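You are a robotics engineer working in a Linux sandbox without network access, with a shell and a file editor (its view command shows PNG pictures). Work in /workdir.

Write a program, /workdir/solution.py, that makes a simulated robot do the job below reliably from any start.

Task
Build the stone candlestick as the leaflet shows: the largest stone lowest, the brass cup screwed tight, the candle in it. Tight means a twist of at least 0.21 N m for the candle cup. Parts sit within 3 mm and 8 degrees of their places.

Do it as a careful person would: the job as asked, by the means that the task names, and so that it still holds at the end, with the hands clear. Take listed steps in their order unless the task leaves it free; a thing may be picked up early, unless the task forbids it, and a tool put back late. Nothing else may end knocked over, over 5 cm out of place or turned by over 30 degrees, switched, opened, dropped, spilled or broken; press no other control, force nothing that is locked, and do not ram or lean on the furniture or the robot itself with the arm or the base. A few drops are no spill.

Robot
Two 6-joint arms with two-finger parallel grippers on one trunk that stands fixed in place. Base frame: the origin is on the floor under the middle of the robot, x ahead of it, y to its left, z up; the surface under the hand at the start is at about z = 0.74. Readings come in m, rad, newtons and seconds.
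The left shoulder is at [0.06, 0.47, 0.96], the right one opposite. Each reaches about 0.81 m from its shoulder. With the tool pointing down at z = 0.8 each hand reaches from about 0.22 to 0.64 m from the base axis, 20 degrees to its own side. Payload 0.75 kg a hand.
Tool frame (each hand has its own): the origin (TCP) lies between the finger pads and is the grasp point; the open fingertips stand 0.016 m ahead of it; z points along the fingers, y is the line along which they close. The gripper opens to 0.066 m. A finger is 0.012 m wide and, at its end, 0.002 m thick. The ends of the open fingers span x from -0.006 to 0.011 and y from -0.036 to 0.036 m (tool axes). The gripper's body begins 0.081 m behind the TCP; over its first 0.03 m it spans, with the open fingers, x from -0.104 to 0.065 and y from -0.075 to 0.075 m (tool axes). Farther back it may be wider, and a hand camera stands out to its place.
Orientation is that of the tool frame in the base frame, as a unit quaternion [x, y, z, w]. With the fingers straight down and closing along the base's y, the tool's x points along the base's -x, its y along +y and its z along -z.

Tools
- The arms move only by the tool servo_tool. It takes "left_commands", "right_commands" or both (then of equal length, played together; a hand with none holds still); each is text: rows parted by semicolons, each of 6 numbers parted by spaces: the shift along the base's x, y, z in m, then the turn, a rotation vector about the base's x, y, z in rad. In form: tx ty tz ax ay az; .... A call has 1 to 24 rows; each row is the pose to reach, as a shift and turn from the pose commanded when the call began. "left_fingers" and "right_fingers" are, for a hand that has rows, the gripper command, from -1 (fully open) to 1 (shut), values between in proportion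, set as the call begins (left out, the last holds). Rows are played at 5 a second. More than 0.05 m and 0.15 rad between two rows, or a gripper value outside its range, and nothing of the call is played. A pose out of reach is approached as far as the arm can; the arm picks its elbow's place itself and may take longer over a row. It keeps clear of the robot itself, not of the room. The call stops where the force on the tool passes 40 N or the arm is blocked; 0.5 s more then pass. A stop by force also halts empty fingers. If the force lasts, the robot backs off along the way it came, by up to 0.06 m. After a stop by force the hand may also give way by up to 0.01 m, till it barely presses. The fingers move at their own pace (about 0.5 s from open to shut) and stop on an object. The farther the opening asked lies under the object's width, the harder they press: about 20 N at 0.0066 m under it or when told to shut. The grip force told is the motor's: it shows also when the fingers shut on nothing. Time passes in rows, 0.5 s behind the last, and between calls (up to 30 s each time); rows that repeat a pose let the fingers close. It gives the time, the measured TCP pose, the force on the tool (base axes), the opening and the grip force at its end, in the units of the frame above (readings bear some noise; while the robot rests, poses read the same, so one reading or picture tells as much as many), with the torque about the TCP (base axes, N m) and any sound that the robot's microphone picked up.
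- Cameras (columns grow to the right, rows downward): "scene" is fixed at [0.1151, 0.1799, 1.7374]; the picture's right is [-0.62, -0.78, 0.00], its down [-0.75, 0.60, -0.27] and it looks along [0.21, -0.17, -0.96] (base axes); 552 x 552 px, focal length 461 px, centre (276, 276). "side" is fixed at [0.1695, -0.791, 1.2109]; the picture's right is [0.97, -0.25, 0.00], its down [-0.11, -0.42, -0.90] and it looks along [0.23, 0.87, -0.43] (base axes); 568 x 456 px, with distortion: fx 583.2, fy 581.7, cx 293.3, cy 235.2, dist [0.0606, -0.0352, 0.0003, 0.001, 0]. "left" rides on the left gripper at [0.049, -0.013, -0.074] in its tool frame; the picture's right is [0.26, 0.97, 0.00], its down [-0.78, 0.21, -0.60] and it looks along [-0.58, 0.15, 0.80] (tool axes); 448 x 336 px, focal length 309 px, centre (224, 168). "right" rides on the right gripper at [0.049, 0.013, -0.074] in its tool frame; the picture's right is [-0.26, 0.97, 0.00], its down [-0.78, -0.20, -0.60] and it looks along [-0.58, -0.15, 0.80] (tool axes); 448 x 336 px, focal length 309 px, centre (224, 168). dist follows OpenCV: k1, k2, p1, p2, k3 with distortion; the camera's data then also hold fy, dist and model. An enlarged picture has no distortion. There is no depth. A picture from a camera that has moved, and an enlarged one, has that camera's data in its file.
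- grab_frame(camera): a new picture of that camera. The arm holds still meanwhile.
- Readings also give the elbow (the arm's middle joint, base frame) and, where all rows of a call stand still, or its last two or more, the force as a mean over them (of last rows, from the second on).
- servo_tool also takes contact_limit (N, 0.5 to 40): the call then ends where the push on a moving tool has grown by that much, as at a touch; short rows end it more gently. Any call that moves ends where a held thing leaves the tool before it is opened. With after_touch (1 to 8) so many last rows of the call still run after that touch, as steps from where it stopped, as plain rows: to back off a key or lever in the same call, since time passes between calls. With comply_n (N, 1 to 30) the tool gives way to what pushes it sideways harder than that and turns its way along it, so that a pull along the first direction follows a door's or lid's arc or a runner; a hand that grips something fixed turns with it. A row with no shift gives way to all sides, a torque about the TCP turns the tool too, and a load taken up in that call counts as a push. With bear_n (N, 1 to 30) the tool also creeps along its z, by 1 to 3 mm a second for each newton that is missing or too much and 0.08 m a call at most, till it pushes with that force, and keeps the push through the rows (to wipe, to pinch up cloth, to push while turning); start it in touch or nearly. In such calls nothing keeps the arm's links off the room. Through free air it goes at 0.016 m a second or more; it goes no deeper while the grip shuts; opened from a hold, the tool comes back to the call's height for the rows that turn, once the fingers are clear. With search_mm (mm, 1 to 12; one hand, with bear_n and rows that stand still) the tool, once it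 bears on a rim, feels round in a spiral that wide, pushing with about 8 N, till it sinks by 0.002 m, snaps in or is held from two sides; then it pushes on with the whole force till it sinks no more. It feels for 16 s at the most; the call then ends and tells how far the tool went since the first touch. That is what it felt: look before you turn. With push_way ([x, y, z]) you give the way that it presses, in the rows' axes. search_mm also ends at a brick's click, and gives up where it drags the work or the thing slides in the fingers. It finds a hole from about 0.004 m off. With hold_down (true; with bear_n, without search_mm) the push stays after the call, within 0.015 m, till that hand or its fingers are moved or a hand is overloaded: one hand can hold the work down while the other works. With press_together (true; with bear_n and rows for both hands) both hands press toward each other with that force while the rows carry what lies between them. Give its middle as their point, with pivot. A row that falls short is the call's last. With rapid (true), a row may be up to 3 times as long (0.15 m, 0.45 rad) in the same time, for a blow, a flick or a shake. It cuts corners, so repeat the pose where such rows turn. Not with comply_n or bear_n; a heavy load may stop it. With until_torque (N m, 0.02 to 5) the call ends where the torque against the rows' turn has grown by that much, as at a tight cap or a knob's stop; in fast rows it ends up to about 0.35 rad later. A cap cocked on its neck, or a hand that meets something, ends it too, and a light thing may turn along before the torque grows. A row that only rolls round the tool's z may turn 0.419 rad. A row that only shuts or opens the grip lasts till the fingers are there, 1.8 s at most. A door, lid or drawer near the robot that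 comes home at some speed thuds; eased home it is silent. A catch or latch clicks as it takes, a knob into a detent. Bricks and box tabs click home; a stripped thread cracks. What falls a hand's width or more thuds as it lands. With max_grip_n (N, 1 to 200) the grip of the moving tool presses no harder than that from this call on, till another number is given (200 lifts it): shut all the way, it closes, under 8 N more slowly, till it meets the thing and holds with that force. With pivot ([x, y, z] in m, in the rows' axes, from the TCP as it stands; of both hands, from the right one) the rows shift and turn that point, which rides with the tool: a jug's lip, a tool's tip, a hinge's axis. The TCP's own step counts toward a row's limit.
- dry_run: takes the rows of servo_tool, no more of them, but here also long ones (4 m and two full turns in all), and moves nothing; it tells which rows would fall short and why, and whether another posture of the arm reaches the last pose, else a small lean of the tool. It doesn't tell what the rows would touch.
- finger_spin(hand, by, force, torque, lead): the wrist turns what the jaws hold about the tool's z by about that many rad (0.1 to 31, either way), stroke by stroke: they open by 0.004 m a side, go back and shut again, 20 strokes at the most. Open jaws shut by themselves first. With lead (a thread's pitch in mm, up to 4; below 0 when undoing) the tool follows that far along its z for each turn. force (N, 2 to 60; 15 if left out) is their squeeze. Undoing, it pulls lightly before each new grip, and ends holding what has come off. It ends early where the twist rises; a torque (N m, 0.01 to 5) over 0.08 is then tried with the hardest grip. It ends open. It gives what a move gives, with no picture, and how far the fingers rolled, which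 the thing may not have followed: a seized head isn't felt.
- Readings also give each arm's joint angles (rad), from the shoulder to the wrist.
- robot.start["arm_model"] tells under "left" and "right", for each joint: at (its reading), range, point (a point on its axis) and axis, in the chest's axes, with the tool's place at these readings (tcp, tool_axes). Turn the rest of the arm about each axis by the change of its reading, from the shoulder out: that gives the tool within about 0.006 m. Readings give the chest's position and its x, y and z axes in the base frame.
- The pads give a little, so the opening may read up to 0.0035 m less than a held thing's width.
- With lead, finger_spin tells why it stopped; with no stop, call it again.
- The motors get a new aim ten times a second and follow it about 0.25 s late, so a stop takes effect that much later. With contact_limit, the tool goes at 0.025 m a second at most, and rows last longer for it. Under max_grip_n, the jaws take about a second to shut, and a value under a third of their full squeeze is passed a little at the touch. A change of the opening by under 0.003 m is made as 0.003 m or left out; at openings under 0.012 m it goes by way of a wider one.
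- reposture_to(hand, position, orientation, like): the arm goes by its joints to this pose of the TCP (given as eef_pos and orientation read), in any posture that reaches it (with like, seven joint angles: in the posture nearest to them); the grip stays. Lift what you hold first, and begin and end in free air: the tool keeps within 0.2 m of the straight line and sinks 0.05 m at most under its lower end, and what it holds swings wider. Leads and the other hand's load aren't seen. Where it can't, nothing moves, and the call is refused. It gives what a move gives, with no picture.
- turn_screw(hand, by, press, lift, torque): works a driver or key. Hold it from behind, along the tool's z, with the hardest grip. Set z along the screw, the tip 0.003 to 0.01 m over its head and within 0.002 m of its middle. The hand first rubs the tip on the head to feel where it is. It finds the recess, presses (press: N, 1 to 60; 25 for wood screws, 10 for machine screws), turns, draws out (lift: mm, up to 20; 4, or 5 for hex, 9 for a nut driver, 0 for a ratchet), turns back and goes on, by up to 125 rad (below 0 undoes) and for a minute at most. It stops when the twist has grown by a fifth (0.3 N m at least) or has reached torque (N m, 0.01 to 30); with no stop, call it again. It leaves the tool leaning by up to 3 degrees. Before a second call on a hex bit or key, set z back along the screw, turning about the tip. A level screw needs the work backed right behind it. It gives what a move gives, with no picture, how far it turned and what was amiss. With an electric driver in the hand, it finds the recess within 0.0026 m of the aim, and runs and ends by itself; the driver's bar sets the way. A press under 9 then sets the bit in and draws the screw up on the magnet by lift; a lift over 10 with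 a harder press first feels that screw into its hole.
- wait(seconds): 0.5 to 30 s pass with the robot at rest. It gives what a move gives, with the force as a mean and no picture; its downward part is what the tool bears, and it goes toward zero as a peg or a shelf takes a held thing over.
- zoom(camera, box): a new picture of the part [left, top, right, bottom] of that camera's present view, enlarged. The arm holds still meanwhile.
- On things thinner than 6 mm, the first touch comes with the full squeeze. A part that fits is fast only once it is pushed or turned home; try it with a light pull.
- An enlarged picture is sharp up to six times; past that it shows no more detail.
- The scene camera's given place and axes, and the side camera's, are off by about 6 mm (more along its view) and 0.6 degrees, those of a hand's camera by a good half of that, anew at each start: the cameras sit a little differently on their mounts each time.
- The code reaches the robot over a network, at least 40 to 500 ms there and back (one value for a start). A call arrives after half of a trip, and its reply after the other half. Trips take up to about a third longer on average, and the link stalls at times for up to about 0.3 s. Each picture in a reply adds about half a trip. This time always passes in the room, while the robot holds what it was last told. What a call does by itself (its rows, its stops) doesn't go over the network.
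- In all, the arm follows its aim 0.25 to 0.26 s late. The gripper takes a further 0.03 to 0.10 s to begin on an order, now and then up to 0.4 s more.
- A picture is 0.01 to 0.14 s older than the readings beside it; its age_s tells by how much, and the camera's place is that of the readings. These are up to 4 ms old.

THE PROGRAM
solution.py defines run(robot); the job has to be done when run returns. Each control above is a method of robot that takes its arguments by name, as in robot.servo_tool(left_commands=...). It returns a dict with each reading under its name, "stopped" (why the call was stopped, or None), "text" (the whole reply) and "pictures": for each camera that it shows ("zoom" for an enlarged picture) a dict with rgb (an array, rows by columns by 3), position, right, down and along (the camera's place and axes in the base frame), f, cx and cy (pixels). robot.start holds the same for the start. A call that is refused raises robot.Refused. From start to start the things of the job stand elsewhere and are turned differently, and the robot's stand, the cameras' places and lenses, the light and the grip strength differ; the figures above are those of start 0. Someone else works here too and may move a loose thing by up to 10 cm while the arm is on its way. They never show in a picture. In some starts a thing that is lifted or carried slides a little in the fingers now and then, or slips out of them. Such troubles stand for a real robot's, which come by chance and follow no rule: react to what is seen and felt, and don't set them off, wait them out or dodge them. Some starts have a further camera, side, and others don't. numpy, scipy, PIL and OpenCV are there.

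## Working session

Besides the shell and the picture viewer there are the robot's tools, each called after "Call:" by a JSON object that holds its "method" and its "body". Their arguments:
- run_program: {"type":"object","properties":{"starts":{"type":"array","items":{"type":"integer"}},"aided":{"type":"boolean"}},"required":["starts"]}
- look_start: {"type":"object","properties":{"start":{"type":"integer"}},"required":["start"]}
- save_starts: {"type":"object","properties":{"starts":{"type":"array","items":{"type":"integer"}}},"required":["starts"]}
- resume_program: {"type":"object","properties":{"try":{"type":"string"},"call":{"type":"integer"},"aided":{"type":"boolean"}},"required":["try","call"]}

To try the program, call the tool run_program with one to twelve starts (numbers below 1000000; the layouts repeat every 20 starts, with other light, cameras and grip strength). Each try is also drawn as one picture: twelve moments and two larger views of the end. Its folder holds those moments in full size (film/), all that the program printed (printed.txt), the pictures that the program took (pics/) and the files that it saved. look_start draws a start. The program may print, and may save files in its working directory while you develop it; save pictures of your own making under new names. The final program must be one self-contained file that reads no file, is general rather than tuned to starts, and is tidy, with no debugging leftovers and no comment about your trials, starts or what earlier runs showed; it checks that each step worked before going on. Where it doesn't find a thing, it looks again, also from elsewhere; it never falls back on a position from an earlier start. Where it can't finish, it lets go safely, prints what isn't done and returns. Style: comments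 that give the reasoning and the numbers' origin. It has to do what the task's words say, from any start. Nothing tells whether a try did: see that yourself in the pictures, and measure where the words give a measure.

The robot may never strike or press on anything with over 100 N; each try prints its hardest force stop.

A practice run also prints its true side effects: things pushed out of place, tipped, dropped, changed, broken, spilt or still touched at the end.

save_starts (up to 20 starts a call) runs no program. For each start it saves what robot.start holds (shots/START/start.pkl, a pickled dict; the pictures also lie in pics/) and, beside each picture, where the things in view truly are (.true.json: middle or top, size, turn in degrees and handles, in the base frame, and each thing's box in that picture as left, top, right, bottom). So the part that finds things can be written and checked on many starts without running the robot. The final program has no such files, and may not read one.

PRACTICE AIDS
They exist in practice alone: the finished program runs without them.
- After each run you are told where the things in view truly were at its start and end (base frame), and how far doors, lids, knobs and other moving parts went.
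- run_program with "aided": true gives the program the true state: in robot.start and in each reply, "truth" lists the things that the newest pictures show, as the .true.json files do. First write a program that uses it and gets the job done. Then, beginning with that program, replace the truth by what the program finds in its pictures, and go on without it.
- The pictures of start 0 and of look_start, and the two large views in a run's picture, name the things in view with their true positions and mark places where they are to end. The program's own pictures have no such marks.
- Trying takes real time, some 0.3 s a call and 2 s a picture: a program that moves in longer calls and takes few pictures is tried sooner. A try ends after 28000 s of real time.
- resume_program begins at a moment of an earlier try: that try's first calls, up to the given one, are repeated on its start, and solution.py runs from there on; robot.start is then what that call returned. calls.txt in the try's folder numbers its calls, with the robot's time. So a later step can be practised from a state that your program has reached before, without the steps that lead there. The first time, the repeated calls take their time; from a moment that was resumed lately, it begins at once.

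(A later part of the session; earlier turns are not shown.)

```bash
cd /workdir; cat dev/hook.py dev/pics.py dev/off.py; cut -c1-170 runs/042_start429/calls.txt | awk 'NR>=170' | cut -c1-110 | grep -n "zoom" | head -60; ls runs/042_start429/pics | wc -l
```

```text
# ---- dev hooks
import pickle, time, traceback, zlib, base64
np.set_printoptions(precision=2, suppress=True, linewidth=200)
DEV = []; SPY = []
class Spy:
    def __init__(s, robot): s.r = robot; s.start = robot.start; s.Refused = robot.Refused; s.truth = {}; s.n = 0; s.t = 0; s.note(robot.start); SPY.append(s); s.log = open('trace.txt', 'w')
    def note(s, r):
        s.t = r.get('time_s', s.t)
        for t in r.get('truth') or []:
            n = t['name']
            k = {86:'grey stone',75:'white stone',66:'red stone',56:'tan stone',46:'black stone'}.get(round(max(t['size'])*1000), n) if n == 'drilled stone' else {'slate plinth':'plinth','wooden collar':'collar','candle cup':'cup'}.get(n, n)
            s.truth[k] = t
    def __getattr__(s, k):
        def f(**a):
            r = getattr(s.r, k)(**a); s.note(r); s.n += 1
            if 'time_s' in r and 'left_eef_pos' in r or 'right_eef_pos' in r: s.last = r
            if r.get('stopped'): trace('  [stopped: %s]' % r['stopped'][:150])
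            return r
        return f
def trace(*a):
    s = SPY[0]; line = ' '.join(' '.join(str(x).split()) if not isinstance(x, str) else x for x in a).replace('[ ', '[')
    s.log.write('%d %s\n' % (s.n, line)); s.log.flush()
def keep(tag, view, **k):
    ok, png = cv2.imencode('.png', view.rgb); n = k.get('part', 'plinth'); s = SPY[0]
    DEV.append(dict(tag=tag, n=s.n, png=png, pic=dict(f=view.focal, cx=view.centre[0], cy=view.centre[1]), pose=view.pose, open=np.packbits(view.open > 0), tool=getattr(view, 'tool', None), truth=s.truth.get(n), tplinth=s.truth.get('plinth'), plinth=JOB[0].plinth.pose if JOB else None, **k))
    t = s.truth.get(n)
    if t and tag in ('side', 'placed'): trace('      truth', mm(np.array(t['centre']) - [*s.truth['plinth']['centre'][:2], 0]), 'tilt', t.get('tilt'))
def mm(v): return (np.asarray(v) * 1000).round(1)
def st(a, b): d = step_between(a, b); return '%s mm %s deg' % (' '.join(str(mm(d[:3])).split()), ' '.join(str(np.degrees(d[3:]).round(1)).split()))
JOB = []
RESUME = None
def checkpoint(job):
    s = SPY[0]; sc = job.scene; st0 = {k: v for k, v in s.start.items() if k != 'pictures'}
    st0['pictures'] = {c: {k: (np.zeros_like(v) if k == 'rgb' else v) for k, v in p.items()} for c, p in s.start['pictures'].items()}
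    d = dict(n=s.n, start=st0, maps=(sc.boards, sc.ground, sc.clutter), built=job.plinth.shape.built, parts=[(p.pose, p.built) for p in [job.plinth] + job.parts], more=[(p.handled, p.skin, getattr(p.shape, 'waves', None)) for p in job.parts], tight=job.tight,
             arms=[(a.errors.values, a.reading, a.gap, job.gauged.get(a), a.held and a.held.name, a.grip) for a in job.arms])
    open('ck%d.z' % s.n, 'wb').write(zlib.compress(pickle.dumps(d)))
def restore(robot):
    d = pickle.loads(zlib.decompress(base64.b64decode(RESUME))); robot.start = d['start']; robot.n = d['n']; job = Job(robot); sc = job.scene
    sc.boards, sc.ground, sc.clutter = d['maps']; job.plinth.shape.built = d['built']
    for p, (q, b) in zip([job.plinth] + job.parts, d['parts']): p.pose, p.built = q, b
    job.tight = d.get('tight', False); sc.sighted = job.plinth.pose
    for p, (h, sk, w) in zip(job.parts, d.get('more', [])):
        p.handled, p.skin = h, sk
        if w is not None: p.shape.waves = w
    for a, (v, r, g, at, held, grip) in zip(job.arms, d['arms']):
        a.errors = Errors(a.chain, a.errors.told_mount, v); a.reading, a.gap, a.grip = r, g, grip; a.held = next((p for p in job.parts if p.name == held), None)
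        if at is not None: job.gauged[a] = at
    return job
def run(robot):
    robot = Spy(robot); t0 = time.time()
    try:
        job = restore(robot) if RESUME else Job(robot); JOB.append(job); main(job); print('done', robot.n, round(time.time() - t0))
    except Exception: e = traceback.format_exc(); trace(e); print(e.splitlines()[-1])
    pickle.dump(DEV, open('dev.pkl', 'wb'))
def main(job): job.build(); job.withdraw(); print([p.name for p in job.parts if not p.built])
def step_hook(job, arm, twists): pass
import sys,glob,json,cv2,numpy as np
d,a,b=sys.argv[1],int(sys.argv[2]),int(sys.argv[3]); cols=int(sys.argv[4]) if len(sys.argv)>4 else 4
ims=[]
for f in sorted(glob.glob(d+'/pics/*.png')):
    n=int(f.split('/')[-1].split('_')[0])
    if a<=n<=b:
        im=cv2.imread(f); im=cv2.resize(im,(400,int(400*im.shape[0]/im.shape[1]))); c=np.zeros((400,400,3),np.uint8); c[:im.shape[0]]=im[:400]
        try: j=json.load(open(f[:-4]+'.json')); t=str(np.round(j['position'],2))
        except Exception: t=''
        cv2.putText(c,f.split('/')[-1][:-4]+t,(4,14),0,.5,(0,0,255),1); ims.append(c)
while len(ims)%cols: ims.append(np.zeros_like(ims[0]))
cv2.imwrite('/tmp/a.png',np.vstack([np.hstack(ims[i:i+cols]) for i in range(0,len(ims),cols)]))
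"""offline scenes from the data set -> dev/scenes.pkl"""
from data import *
import sol
from sol import *
class Fake:
    def __init__(s,n):
        s.start=pickle.load(open(f'shots/{n}/start.pkl','rb'))
def scene_of(n):
    r=Fake(n); sc=Scene(r); d=pickle.load(open('dev/scenes.pkl','rb'))[n]
    sc.boards,sc.ground,sc.clutter=d['maps']
    for p,q in zip([sc.plinth]+sc.parts,d['poses']): p.pose=q
    return r,sc,[Arm(r,s,sc) for s in ('left','right')]
def chart(sc,extra=None):
    im=np.full(GRID.shape[:2]+(3,),90,np.uint8); im[sc.ground]=(225,205,170); im[sc.boards]=(130,180,220)
    for p,c in zip([sc.plinth]+sc.parts,[(70,70,70),(130,130,140),(255,255,255),(170,60,50),(170,150,100),(0,0,0),(110,70,40),(200,160,0),(160,120,0),(220,0,40)]):
        if p.pose is not None: im[cells_within(carry(p.pose,p.skin))]=c
    for y in (.47,-.47):
        for r in (.56,.66): im[np.abs(norm(GRID-[.06,y])-r)<.001]=(0,150,0) if r<.6 else (255,0,0)
    if extra: extra(im)
    return np.ascontiguousarray(im[15:240,50:-50][::-1,::-1])
if __name__=='__main__':
    out={}
    for n in range(20):
        L=LOG(n); r=Fake(n); sc=Scene(r); T=[e for e in L if e.get('tag')=='tile']
        sc.tiles=lambda:[View(e['pic'],camera_pose(e['pic'])) for e in T]
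        sc.survey(); out[n]=dict(maps=(sc.boards,sc.ground,sc.clutter),poses=[p.pose for p in [sc.plinth]+sc.parts]); print(n,[p.name for p in [sc.plinth]+sc.parts if p.pose is None],end=' ')
    pickle.dump(out,open('dev/scenes.pkl','wb'))
    mont([chart(scene_of(n)[1]) for n in range(20)],4,'/tmp/a.png',0.85)
22:191 371.0 s zoom
23:192 371.4 s zoom
24:193 371.8 s zoom
31:200 389.0 s zoom
34:203 393.7 s zoom
55:224 438.1 s zoom
56:225 438.5 s zoom
57:226 438.9 s zoom
61:230 449.1 s zoom
75:244 488.4 s zoom
76:245 488.8 s zoom
77:246 489.1 s zoom
81:250 499.1 s zoom
94:263 536.1 s zoom
95:264 536.5 s zoom
96:265 536.9 s zoom
100:269 547.2 s zoom
114:283 585.4 s zoom
115:284 585.7 s zoom
116:285 586.1 s zoom
120:289 596.6 s zoom
133:302 633.7 s zoom
134:303 634.1 s zoom
135:304 634.5 s zoom
139:308 645.6 s zoom
152:321 682.4 s zoom
153:322 682.8 s zoom
154:323 683.2 s zoom
158:327 693.1 s zoom
171:340 729.3 s zoom
172:341 729.7 s zoom
173:342 730.1 s zoom
177:346 740.3 s zoom
190:359 775.9 s zoom
191:360 776.2 s zoom
192:361 776.6 s zoom
196:365 786.4 s zoom
209:378 821.5 s zoom
210:379 821.8 s zoom
211:380 822.2 s zoom
215:384 831.8 s zoom
218
```

```bash
cd /workdir; sed -n 185,250p runs/042_start429/calls.txt | cut -c1-60 | paste - - - ; ls runs/042_start429/pics | grep png | tr '\n' ' '; cat src/d_arm.py
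```

```text
185 360.6 s servo_tool	186 361.5 s servo_tool	187 361.8 s grab_frame
188 367.4 s servo_tool	189 369.8 s servo_tool	190 370.7 s servo_tool
191 371.0 s zoom	192 371.4 s zoom	193 371.8 s zoom
194 378.9 s servo_tool	195 380.0 s servo_tool	196 381.0 s servo_tool
197 386.2 s servo_tool	198 387.8 s servo_tool	199 388.8 s servo_tool
200 389.0 s zoom	201 392.5 s servo_tool	202 393.5 s servo_tool
203 393.7 s zoom	204 400.1 s servo_tool	205 401.1 s servo_tool
206 402.0 s servo_tool	207 402.2 s grab_frame	208 406.2 s servo_tool
209 410.0 s servo_tool	210 411.9 s servo_tool	211 412.2 s grab_frame
212 414.2 s servo_tool	213 415.3 s servo_tool	214 417.9 s servo_tool
215 418.1 s grab_frame	216 420.7 s servo_tool	217 422.4 s servo_tool
218 427.6 s servo_tool	219 429.4 s servo_tool	220 430.3 s servo_tool
221 435.7 s servo_tool	222 436.9 s servo_tool	223 437.8 s servo_tool
224 438.1 s zoom	225 438.5 s zoom	226 438.9 s zoom
227 446.8 s servo_tool	228 447.9 s servo_tool	229 448.9 s servo_tool
230 449.1 s zoom	231 462.0 s servo_tool	232 465.8 s servo_tool
233 467.1 s servo_tool	234 468.1 s servo_tool	235 468.3 s grab_frame
236 470.0 s servo_tool	237 470.9 s servo_tool	238 476.1 s servo_tool
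239 479.9 s servo_tool	240 480.8 s servo_tool	241 486.0 s servo_tool
242 487.1 s servo_tool	243 488.1 s servo_tool	244 488.4 s zoom
245 488.8 s zoom	246 489.1 s zoom	247 496.8 s servo_tool
248 497.9 s servo_tool	249 498.9 s servo_tool	250 499.1 s zoom
000_left.png 000_right.png 000_scene.png 000_side.png 008_zoom.png 009_zoom.png 010_zoom.png 016_left.png 019_left.png 023_left.png 027_left.png 030_left.png 034_left.png 039_zoom.png 040_zoom.png 041_zoom.png 046_zoom.png 050_zoom.png 055_left.png 060_left.png 065_left.png 072_left.png 089_right.png 092_right.png 096_right.png 099_right.png 103_right.png 106_right.png 111_zoom.png 112_zoom.png 113_zoom.png 121_zoom.png 125_zoom.png 130_right.png 135_right.png 139_right.png 144_right.png 157_left.png 172_zoom.png 173_zoom.png 174_zoom.png 179_left.png 182_left.png 185_left.png 188_left.png 192_left.png 195_left.png 199_zoom.png 200_zoom.png 201_zoom.png 206_right.png 209_right.png 212_right.png 215_right.png 219_right.png 222_right.png 226_zoom.png 227_zoom.png 228_zoom.png 236_zoom.png 239_zoom.png 244_left.png 248_left.png 252_left.png 262_zoom.png 263_zoom.png 264_zoom.png 269_zoom.png 274_left.png 284_zoom.png 285_zoom.png 286_zoom.png 291_zoom.png 295_left.png 305_zoom.png 306_zoom.png 307_zoom.png 311_zoom.png 317_left.png 326_zoom.png 327_zoom.png 328_zoom.png 333_zoom.png 337_left.png 347_zoom.png 348_zoom.png 349_zoom.png 353_zoom.png 358_left.png 367_zoom.png 368_zoom.png 369_zoom.png 373_zoom.png 378_left.png 387_zoom.png 388_zoom.png 389_zoom.png 393_zoom.png 398_left.png 407_zoom.png 408_zoom.png 409_zoom.png 413_zoom.png 418_left.png 427_zoom.png 428_zoom.png 429_zoom.png 433_zoom.png 438_left.png 

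# ------------------------------------------------------------------------------------------------- the arms

class Chain:
    """An arm's geometry.  Its six angles are: the heading of the arm's plane, the upper arm's lean from the
    vertical, the elbow's bend, and the wrist's roll, pitch and second roll."""

    def __init__(self, model, chest):
        points = np.array(model["point"])
        self.shoulder = points[1] + chest
        self.upper, self.fore = norm(points[3] - points[1]), norm(points[5] - points[3])
        self.hand = norm(model["tcp"] - points[5])

    def pose(self, angles):
        plane = turn(z=angles[0])
        forearm = plane @ turn(y=angles[1] + angles[2])
        axes = forearm @ turn(z=angles[3]) @ turn(y=angles[4]) @ turn(z=angles[5])
        elbow = self.shoulder + plane @ turn(y=angles[1])[:, 2] * self.upper
        return frame(elbow + forearm[:, 2] * self.fore + axes[:, 2] * self.hand, axes)

    def angles(self, pose):
        """The angles for a pose, elbow up and wrist bent down; out of reach the elbow comes out straight."""
        wrist = pose[:3, 3] - pose[:3, 2] * self.hand - self.shoulder
        cosine = (wrist @ wrist - self.upper ** 2 - self.fore ** 2) / (2 * self.upper * self.fore)
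        bend = np.arccos(np.clip(cosine, -1, 1))
        bearing = np.arctan2(wrist[1], wrist[0])
        leaning = (np.arctan2(np.hypot(*wrist[:2]), wrist[2])
                   - np.arctan2(self.fore * np.sin(bend), self.upper + self.fore * np.cos(bend)))
        rest = (turn(z=bearing) @ turn(y=leaning + bend)).T @ pose[:3, :3]
        return np.array([bearing, leaning, bend, np.arctan2(rest[1, 2], rest[0, 2]),
                         np.arccos(np.clip(rest[2, 2], -1, 1)), np.arctan2(rest[2, 1], -rest[2, 0])])


class Errors:
    """What lies between an arm's readings and the truth: an offset in each joint, the camera's seat on the hand
    and the arm's seat on the trunk.  The usual sizes follow the task sheet (2 to 6 degrees in all, mostly in the
    wrist; 3 mm and 0.35 degrees for a hand camera)."""
    usual = np.r_[np.radians([1.5, 0.7, 1.0, 3.0, 1.5, 2.0]), [0.003] * 3, [0.006] * 3, 0.02, 0.02, 0.005,
                  [0.003] * 2]

    def __init__(self, chain, mount, values=np.zeros(17)):
        self.chain, self.told_mount, self.values = chain, mount, values
        self.mount = nudged(mount, values[6:12])
        seat = frame(chain.shoulder)
        self.seat = nudged(seat, np.r_[values[12:], 0]) @ inverse(seat)

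    def true(self, reading):
        angles = self.chain.angles(reading)
        return self.seat @ self.chain.pose(angles + self.values[:6]) @ inverse(self.chain.pose(angles)) @ reading

    def camera(self, reading):
        return self.true(reading) @ self.mount

    def reading(self, pose):
        """The reading at which the tool truly has this pose."""
        local = inverse(self.seat) @ pose
        angles = self.chain.angles(local)
        return self.chain.pose(angles - self.values[:6]) @ inverse(self.chain.pose(angles)) @ local

    def fitted(self, fingers, sightings, gauge):
        """The errors that explain how the camera sees its own fingers and a gauge whose pose is known, and how
        badly each sighting of the gauge still fits.  fingers is a Fit in the tool's frame; a sighting is the
        tool's reading, the camera pose that was assumed, and the gauge's Fit in that picture."""
        def weights(fit):       # no fit is trusted beyond 0.2 mm and 0.06 degrees
            return np.linalg.cholesky(np.linalg.inv(fit.spread + np.diag([0.0002] * 3 + [0.001] * 3) ** 2)).T

        terms = [(None, inverse(self.mount) @ fingers.pose, np.eye(4), weights(fingers))]
        terms += [(reading, inverse(camera) @ fit.pose, gauge, weights(fit)) for reading, camera, fit in sightings]

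        def misses(scaled):
            errors = Errors(self.chain, self.told_mount, scaled * self.usual)
            return [weight @ step_between((errors.mount if reading is None else errors.camera(reading)) @ seen, true)
                    for reading, seen, true, weight in terms]

        found = least_squares(lambda x: np.concatenate(misses(x) + [x]), self.values / self.usual).x
        return Errors(self.chain, self.told_mount, found * self.usual), norm(np.array(misses(found)))[1:]


WIDE_OPEN = 0.066
# The hand as boxes in the tool's frame (low corner, high corner), with y counted outward from the middle: the
# palm, the camera, the motor behind, and the wrist.  From the task sheet, and from measuring the hand.
HAND = np.array([[(-0.036, 0, -0.17), (0.020, 0.075, -0.081)], [(0.020, 0, -0.125), (0.072, 0.036, -0.070)],
                 [(-0.105, 0, -0.18), (-0.055, 0.040, -0.105)], [(-0.055, 0, -0.24), (0.035, 0.045, -0.125)]])
# A finger in slices from its tip back, with y counted outward from its pad.
FINGER = np.array([[(-0.0015, 0, 0.011), (0.009, 0.004, 0.0156)], [(-0.006, 0, 0.004), (0.011, 0.007, 0.011)],
                   [(-0.009, 0.001, -0.006), (0.013, 0.012, 0.004)], [(-0.014, 0.002, -0.018), (0.016, 0.017, -0.006)],
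                   [(-0.018, 0.003, -0.03), (0.018, 0.022, -0.018)], [(-0.022, 0.004, -0.081), (0.022, 0.042, -0.03)]])


class Arm:
    """One arm.  Poses are true ones in the scene's frame, unless they are called readings."""

    def __init__(self, robot, side, scene):
        self.robot, self.side, self.scene, self.outward = robot, side, scene, 1 if side == "left" else -1
        self.chain = Chain(robot.start["arm_model"][side], np.array(robot.start["chest position"]))
        self.note(robot.start)
        self.errors = Errors(self.chain, inverse(self.reading) @ camera_pose(robot.start["pictures"][side]))
        self.held = self.grip = None        # the part in the fingers, and its pose in the tool's frame
        self.other, self.barred = None, []  # the other arm, and places that the robot did not let this one get to

    def note(self, reply):
        axes = Rotation.from_quat(reply[self.side + "_orientation"]).as_matrix()
        self.reading, self.gap = frame(reply[self.side + "_eef_pos"], axes), reply[self.side + "_finger_gap"]
        self.joints = reply[self.side + "_joint angles"]

    @property
    def pose(self):
        return self.errors.true(self.reading)

    @property
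    def shoulder(self):
        return carry(self.errors.seat, self.chain.shoulder)

    def bearing(self, point):
        return np.arctan2(*(point - self.shoulder)[1::-1])

    def hide_in(self, view, whole=True):
        """Masks this hand, or only its fingers, in a view."""
        palm = [box(low * [1, 0, 1] - high * [0, 1, 0], high) for low, high in HAND] if whole else []
        for block in [*Fingers(self.gap).wedges(2.1 if whole else 1.7), *palm]:
            view.hide(carry(self.pose, block), round(view.focal / (300 if whole else 80)) + 1)

    # ---- what the arm can do

    def strain(self, pose):
        """0 for an easy posture, rising to 1 where a joint is at its limit or the elbow all but straight."""
        _, leaning, bend, roll, pitch, spin = self.chain.angles(self.errors.reading(pose))
        return max(0, 1 - min((bend - 0.3) / 0.4, (2.8 - bend) / 0.3, (1.4 - leaning) / 0.1, (2.4 - abs(roll)) / 0.6,
                              (pitch - 0.25) / 0.3, (2.17 - pitch) / 0.15, (2.98 - abs(spin)) / 0.4))

    def in_reach(self, pose):
        """The pose, drawn level toward the shoulder as far as it takes to leave the elbow a little bent."""
        wrist = self.errors.reading(pose) @ [0, 0, -self.chain.hand, 1]
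        out = wrist[:3] - self.chain.shoulder
        most = np.sqrt(max((0.975 * (self.chain.upper + self.chain.fore)) ** 2 - out[2] ** 2, 0.01))
        return shifted(pose, np.r_[unit(out[:2]) * min(most - norm(out[:2]), 0), 0])

    def room(self, pose, gap, obstacles, load=None):
        """The least distance from the fingers, the rest of the hand, the forearm and a load (points in the
        tool's frame) to the obstacles and the ground."""
        boxes = np.vstack([HAND + [[-0.003] * 3, [0.003] * 3], FINGER + [0, gap / 2, 0]])
        local = carry(inverse(pose), obstacles)
        local = local[norm(local - [0, 0, -0.09]) < 0.2]
        folded = np.c_[local[:, 0], np.abs(local[:, 1]), local[:, 2]]
        gaps = [norm(np.maximum(np.maximum(boxes[:, :1] - folded, folded - boxes[:, 1:]), 0)).min(initial=1)]
        corners = boxes[:, box((0, 0, 0), (1, 1, 1)).astype(int), np.arange(3)].reshape(-1, 3)
        corners = np.vstack([corners, corners * [1, -1, 1]])
        if load is not None:
            gaps.append(norm(np.maximum(np.maximum(load.min(0) - local, local - load.max(0)), 0)).min(initial=1))
            corners = np.vstack([corners, load])
        corners = carry(pose, corners)
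        gaps.append((corners[:, 2] - self.scene.floor(corners)).min())
        wrist, tall = carry(pose, [0, 0, -self.chain.hand]), obstacles[obstacles[:, 2] > 0.84]
        for back in (0.05, 0.1, 0.15):          # the forearm, 0.04 m in radius, rises from the wrist to the elbow
            gaps.append(norm(tall - wrist - back * unit(self.shoulder - wrist)).min(initial=1) - 0.04)
        return min(gaps)

    # ---- moving

    def order(self, control, **arguments):
        """Calls a control of the robot.  An idle arm gives a little, too, when the other one moves."""
        try:
            reply = control(**arguments)
        except self.robot.Refused as refusal:
            raise Trouble(f"the robot refused a move: {refusal}") from refusal
        self.note(reply)
        self.other.note(reply)
        if self.held and "left the tool" in (reply["stopped"] or ""):
            raise self.lost()
        if "force" in (reply["stopped"] or ""):
            raise Trouble(f"the {self.side} hand met something on its way")
        return reply

    def servo(self, steps, gap=None, **options):
        options[self.side + "_commands"] = ";".join(" ".join(f"{value:.5f}" for value in row) for row in steps)
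        if gap is not None:
            options[self.side + "_fingers"] = float(np.clip(1 - 2 * gap / WIDE_OPEN, -1, 1))
        return self.order(self.robot.servo_tool, **options)

    def relax(self):
        """Commands the present pose outright, and returns it.  Rows only add to the command, so it is not known
        otherwise."""
        aim = self.reading
        self.order(self.robot.reposture_to, hand=self.side, position=aim[:3, 3].tolist(),
                   orientation=Rotation.from_matrix(aim[:3, :3]).as_quat().tolist(), like=list(self.joints))
        return aim

    def lost(self):
        part, self.held = self.held, None
        return Trouble(f"the {part.name} slipped out of the fingers")

    def fingers(self, gap, **options):
        return self.servo(np.zeros((4, 6)), gap, **options)

    def follow(self, readings, gap=None):
        """Plays a list of readings as rows.  They count from where the arm is, so its lag is carried along."""
        for first in range(0, len(readings), 22):
            origin = readings[first - 1] if first else self.reading
            self.servo([step_between(origin, reading) for reading in readings[first:first + 22]], gap)

    def straight(self, start, end, stride):
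        step = step_between(start, end)
        count = int(max(norm(step[:3]) / stride, norm(step[3:]) / (4 * stride))) + 1
        return [self.errors.reading(nudged(start, step * share)) for share in eased(count)]

    def swing(self, start, end, stride):
        """Between two poses by the joints, so that the wrist never winds past its stop."""
        a, b = (self.chain.angles(self.errors.reading(pose)) for pose in (start, end))
        poses = [self.chain.pose(a + share * (b - a)) for share in np.linspace(0, 1, 13)]
        steps = np.array([step_between(*pair) for pair in zip(poses, poses[1:])])
        count = int(12 * max(norm(steps[:, :3]).max() / stride, norm(steps[:, 3:]).max() / (4 * stride))) + 1
        return [self.chain.pose(a + share * (b - a)) for share in eased(count)]

    def steer(self, target, within=0.002, tries=4, stride=0.015):
        """Goes straight to a pose.  The soft joints leave the tool short of it, so the rest is asked for again."""
        for _ in range(tries):
            self.follow(self.straight(self.pose, target, stride))
            miss = step_between(self.pose, target)
            if norm(miss[:3]) < within and norm(miss[3:]) < 8 * within:
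                return True
        return False

    def travel(self, target, within=0.004, gap=None):
        """Up, across at the lowest height that clears everything by 25 mm, and down; the fingers go to a gap."""
        start, obstacles = self.pose, self.scene.obstacles(self.held)
        load = None if self.held is None else carry(self.grip, self.held.skin)
        stride = 0.03 if self.held is None else 0.02
        for height in np.arange(0.82, 1.13, 0.03):
            ends = [self.in_reach(shifted(pose, UP * max(height - pose[2, 3], 0))) for pose in (start, target)]
            way = [self.errors.true(reading) for reading in self.swing(*ends, 0.03)]
            if all(self.room(pose, max(gap or 0, self.gap), obstacles, load) > 0.025 for pose in ends[:1] + way):
                break
        if ends[0][2, 3] > start[2, 3] + 0.002:
            self.steer(ends[0], 0.008, stride=stride)
        self.follow(self.swing(self.pose, ends[1], stride), gap)
        if not self.steer(target, within, stride=stride) and norm(self.pose[:3, 3] - target[:3, 3]) > 0.02:
            self.barred.append(target[:3, 3])
            raise Trouble(f"the {self.side} hand did not get where it was sent")

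    def stand(self, target):
        """Goes to a place to wait or watch from, unless the hand is about there."""
        if norm(self.pose[:3, 3] - target[:3, 3]) > 0.03:
            self.travel(target, 0.02, None if self.held else WIDE_OPEN)

    def park(self):
        """Out to the side, where the arm hides nothing from the scene camera; with a load, low over the table."""
        place = (0.38, 0.54 * self.outward, 0.93) if self.held else (0.25, 0.62 * self.outward, 1.03)
        self.stand(frame(place, turn(z=0.7 * self.outward * (self.held is None)) @ DOWN))

    def rates(self):
        """The tool's step for a turn of each joint, as columns."""
        angles = self.chain.angles(self.reading)
        here = self.chain.pose(angles)
        return np.array([step_between(here, self.chain.pose(angles + 1e-5 * each)) / 1e-5 for each in np.eye(6)]).T

    def land(self, target, point, within, tries):
        """Comes down on a pose so that a point in the tool's frame is sideways within so much of its place.
        The joints stick, so small corrections get lost; but their lag repeats to 0.5 mm when a move does.  So
        the same loop, up and slowly down, is made again with the last miss taken off.  Later misses are mostly
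        chance, and only a part of them is taken off."""
        angles = self.chain.angles(self.errors.reading(target))
        # Each joint has to turn well beyond its stickiness, which is 0.04 rad in the shoulder and under 0.01 in
        # the others.  Together the turns lift the hand by about 50 mm, and do not lead it aside.
        loop = np.array([0.012, -0.07, -0.045, -0.03, 0.115, 0])
        down = np.array([step_between(self.chain.pose(angles), self.chain.pose(angles + loop * share))
                         for share in (1, 0.85, 0.7, 0.55, 0.42, 0.3, 0.2, 0.14, 0.09, 0.05, 0.02, 0)])
        offs = []  # dev
        for count in range(tries):
            miss = step_between(self.pose, target)
            if count > 1 and norm(miss[:3]) < 0.003:
                miss = miss / min(count, 3)
            # The way up begins straight, since the fingers may be round a part.
            clear = np.r_[UP * (max(miss[2], 0) + 0.008), 0, 0, 0]
            self.servo([*paced(0 * clear, clear), *paced(clear, miss + down[0]), *(miss + down[1:])])
            off = carry(self.pose, point) - carry(target, point)
            offs.append(mm(off))  # dev
            if norm(off[:2]) < within and -0.002 < off[2] < 0.003:
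                trace('   land', *offs)  # dev
                return True
        trace('   land FAILED', *offs)  # dev
        return False

    def settle(self, height):
        """Straight down to a height; the last millimetres in steps that are too short to overshoot much."""
        self.sink(self.pose[2, 3] - height - 0.001, 0.005)
        for _ in range(4):
            rest = self.pose[2, 3] - height
            if rest > 0.001:
                self.servo([np.r_[-UP * min(rest, 0.004) * share, 0, 0, 0] for share in (0.5, 1)])

    def sink(self, depth, stride):
        """Straight down, without corrections, which would only strain against the rod."""
        self.follow(self.straight(self.pose, shifted(self.pose, -UP * depth), stride))

    def rise(self, height, stride):
        """Straight up after a way down.  The shoulder is first sent ahead by its stickiness; else the wrist would
        start alone and drag the fingers 6 mm aside."""
        self.servo(np.outer((0.5, 1), -0.028 * self.rates()[:, 1]))
        self.sink(-height, stride)

    def wiggle(self, depth, radius=0.002, count=24, period=6):
        """Down by depth while the wrist leads the tool round small circles.  That frees a part that cants."""
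        wrist = self.rates()[:, 3:5]
        shares = np.arange(1, count + 1) / count
        radii = radius * np.clip(np.minimum(shares / 0.3, (1 - shares) / 0.12), 0, 1)
        circles = ring(period)[np.arange(count) % period, :2] * radii[:, None]
        self.servo(circles @ np.linalg.pinv(wrist[:2], 0.1).T @ wrist.T - np.outer(shares, np.r_[UP * depth, 0, 0, 0]))

    # ---- seeing

    def look(self, points=None):
        """A picture from the hand's camera, enlarged round these points if any, with the fingers masked."""
        picture = self.robot.start["pictures"][self.side]
        size, area = np.array(np.shape(picture["rgb"])[1::-1]), None
        if points is not None:
            pixels = View(picture, self.errors.camera(self.reading)).pixels(points)
            half = size / 2 * np.clip(((np.ptp(pixels, axis=0) + 24) / size).max(), 0.25, 1)
            middle = np.clip((pixels.min(0) + pixels.max(0)) / 2, half, size - half)
            area = [*map(float, middle - half), *map(float, middle + half)] if half[0] < 0.45 * size[0] else None
        if area:
            picture = self.robot.zoom(camera=self.side, box=area)["pictures"]["zoom"]
        else:
            picture = self.robot.grab_frame(camera=self.side)["pictures"][self.side]
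        # The camera's told place strays from the tool's reading by up to 2 mm, so the reading alone is gone by.
        view = View(picture, self.errors.camera(self.reading))
        view.reading, view.tool = self.reading, self.pose
        self.hide_in(view, whole=False)
        return view


def paced(first, last):
    """Rows that lead from one row to another, by no more than 18 mm and 0.07 rad each."""
    count = int(max(norm((last - first)[:3]) / 0.018, norm((last - first)[3:]) / 0.07)) + 1
    return np.linspace(first, last, count + 1)[1:]


def eased(count):
    """Shares of a move for its rows: count at full speed, with a slower one at each end."""
    speeds = np.r_[0.45, np.ones(count - 1), 0.55] if count > 1 else np.ones(1)
    return np.cumsum(speeds) / speeds.sum()
```

```bash
cd /workdir; python3 dev/pics.py runs/042_start429 226 300 5; cp /tmp/a.png /tmp/b.png; python3 dev/pics.py runs/042_start429 0 125 5; cp /tmp/a.png /tmp/c.png; cat src/e_gauge.py
```

```text
# ------------------------------------------------------------------------------------------------- gauging an arm

def aimed(arm, point, distance, axes):
    """The tool's pose with these axes that has a point in the middle of the camera's picture."""
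    return frame(point - axes @ carry(arm.errors.mount, UP * distance), axes)


def viewpoints(arm, aim, count, distances, swing, lowest, trait):
    """Tool poses from which the camera sees a point, as unlike in some trait as the arm's reach allows.  They are
    drawn by chance, so a second try looks from elsewhere."""
    obstacles, random, poses = arm.scene.obstacles(), arm.scene.random, []
    for _ in range(80 * count):
        axes = turn(*random.uniform(-0.45, 0.45, 2)) @ turn(z=arm.bearing(aim) + random.uniform(-swing, swing)) @ DOWN
        pose = aimed(arm, aim, random.uniform(*distances), axes)
        if pose[2, 3] > lowest and arm.strain(pose) < 0.8:
            poses.append(pose)
    traits, chosen = np.array([np.ravel(trait(pose)) for pose in poses]), []
    apart = 9 + norm(traits - traits.mean(0)) if poses else np.zeros(0)
    while len(chosen) < count and apart.max(initial=0) > 0:
        index = apart.argmax()
        if arm.room(poses[index], WIDE_OPEN, obstacles) > 0.03:
            chosen.append(poses[index])
            apart = np.minimum(apart, norm(traits - traits[index]))
        apart[index] = 0
    if len(chosen) < count and distances[1] < 0.45:     # where it is cramped, from further off
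        chosen = max(chosen, viewpoints(arm, aim, count, np.multiply(distances, 1.2), swing, lowest, trait), key=len)
    return sorted(chosen, key=lambda pose: arm.chain.angles(pose)[5])


def sight_plinth(plinth, view):
    """The plinth as one picture shows it, when the camera's own pose may be degrees off.  The block is fitted
    first.  That leaves the tilt unsure by a degree or two, so the rod is tried at several."""
    found = plinth.search(Look([view]), norm(GRID - plinth.pose[:2, 3]) < 0.08, loose=True)
    if found is None:
        return None
    doubt, middle = [0.02] * 3 + [0.1] * 3, frame(UP * 0.02)
    block = Fit(Plinth(ROD_TOP), squared(found.pose, plinth.pose), [view], doubt, 0.004).pose
    return max((Fit(plinth.shape, block @ middle @ frame(axes=turn(*tilt)) @ inverse(middle), [view], doubt, 0.002)
                for tilt in np.vstack([np.zeros(3), 0.02 * ring(6)])), key=lambda fit: fit.match)


def gauge(arm):
    """Finds the arm's errors from pictures of the plinth, which has to stand still through all of them."""
    scene, plinth = arm.scene, arm.scene.plinth
    before, sightings, views = scene.sighted, [], []
    # The hand stays 6 cm over the rod's tip, in case the plinth is moved meanwhile.
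    for pose in viewpoints(arm, plinth.pose[:3, 3] + UP * 0.05, 6, (0.24, 0.34), 1.5, TABLE + ROD_TOP + 0.06,
                           lambda pose: arm.chain.angles(pose) * [2, 2, 1, 1.5, 1.5, 0.7]):
        arm.travel(pose, 0.02, WIDE_OPEN)
        view = arm.look()
        views.append(View(dict(rgb=view.rgb, f=view.focal, cx=view.centre[0], cy=view.centre[1]), arm.errors.mount))
        keep('gauge', view, fit=plinth.pose)  # dev
        fit = sight_plinth(plinth, view)
        if fit and fit.match > 0.6:
            sightings.append((view.reading, view.pose, fit))
    arm.park()
    scene.find_plinth(scene.tiles())
    if norm(scene.sighted[:3, 3] - before[:3, 3]) > 0.003:
        raise Trouble("the plinth was moved while the arm was gauged")
    fingers = Fit(Fingers(arm.gap), np.eye(4), views, [0.004] * 3 + [0.008] * 3, 0.008)
    while len(sightings) >= 4 and fingers.match > 0.6:
        errors, misses = arm.errors.fitted(fingers, sightings, before)
        if misses.max() < 5:        # in standard deviations; a good sighting has 1 to 3
            arm.errors = errors
            trace('gauge', arm.side, misses, np.degrees(arm.errors.values[:6]))  # dev
            return
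        sightings.pop(misses.argmax())
    raise Trouble(f"the {arm.side} camera's pictures of the plinth do not agree")
```

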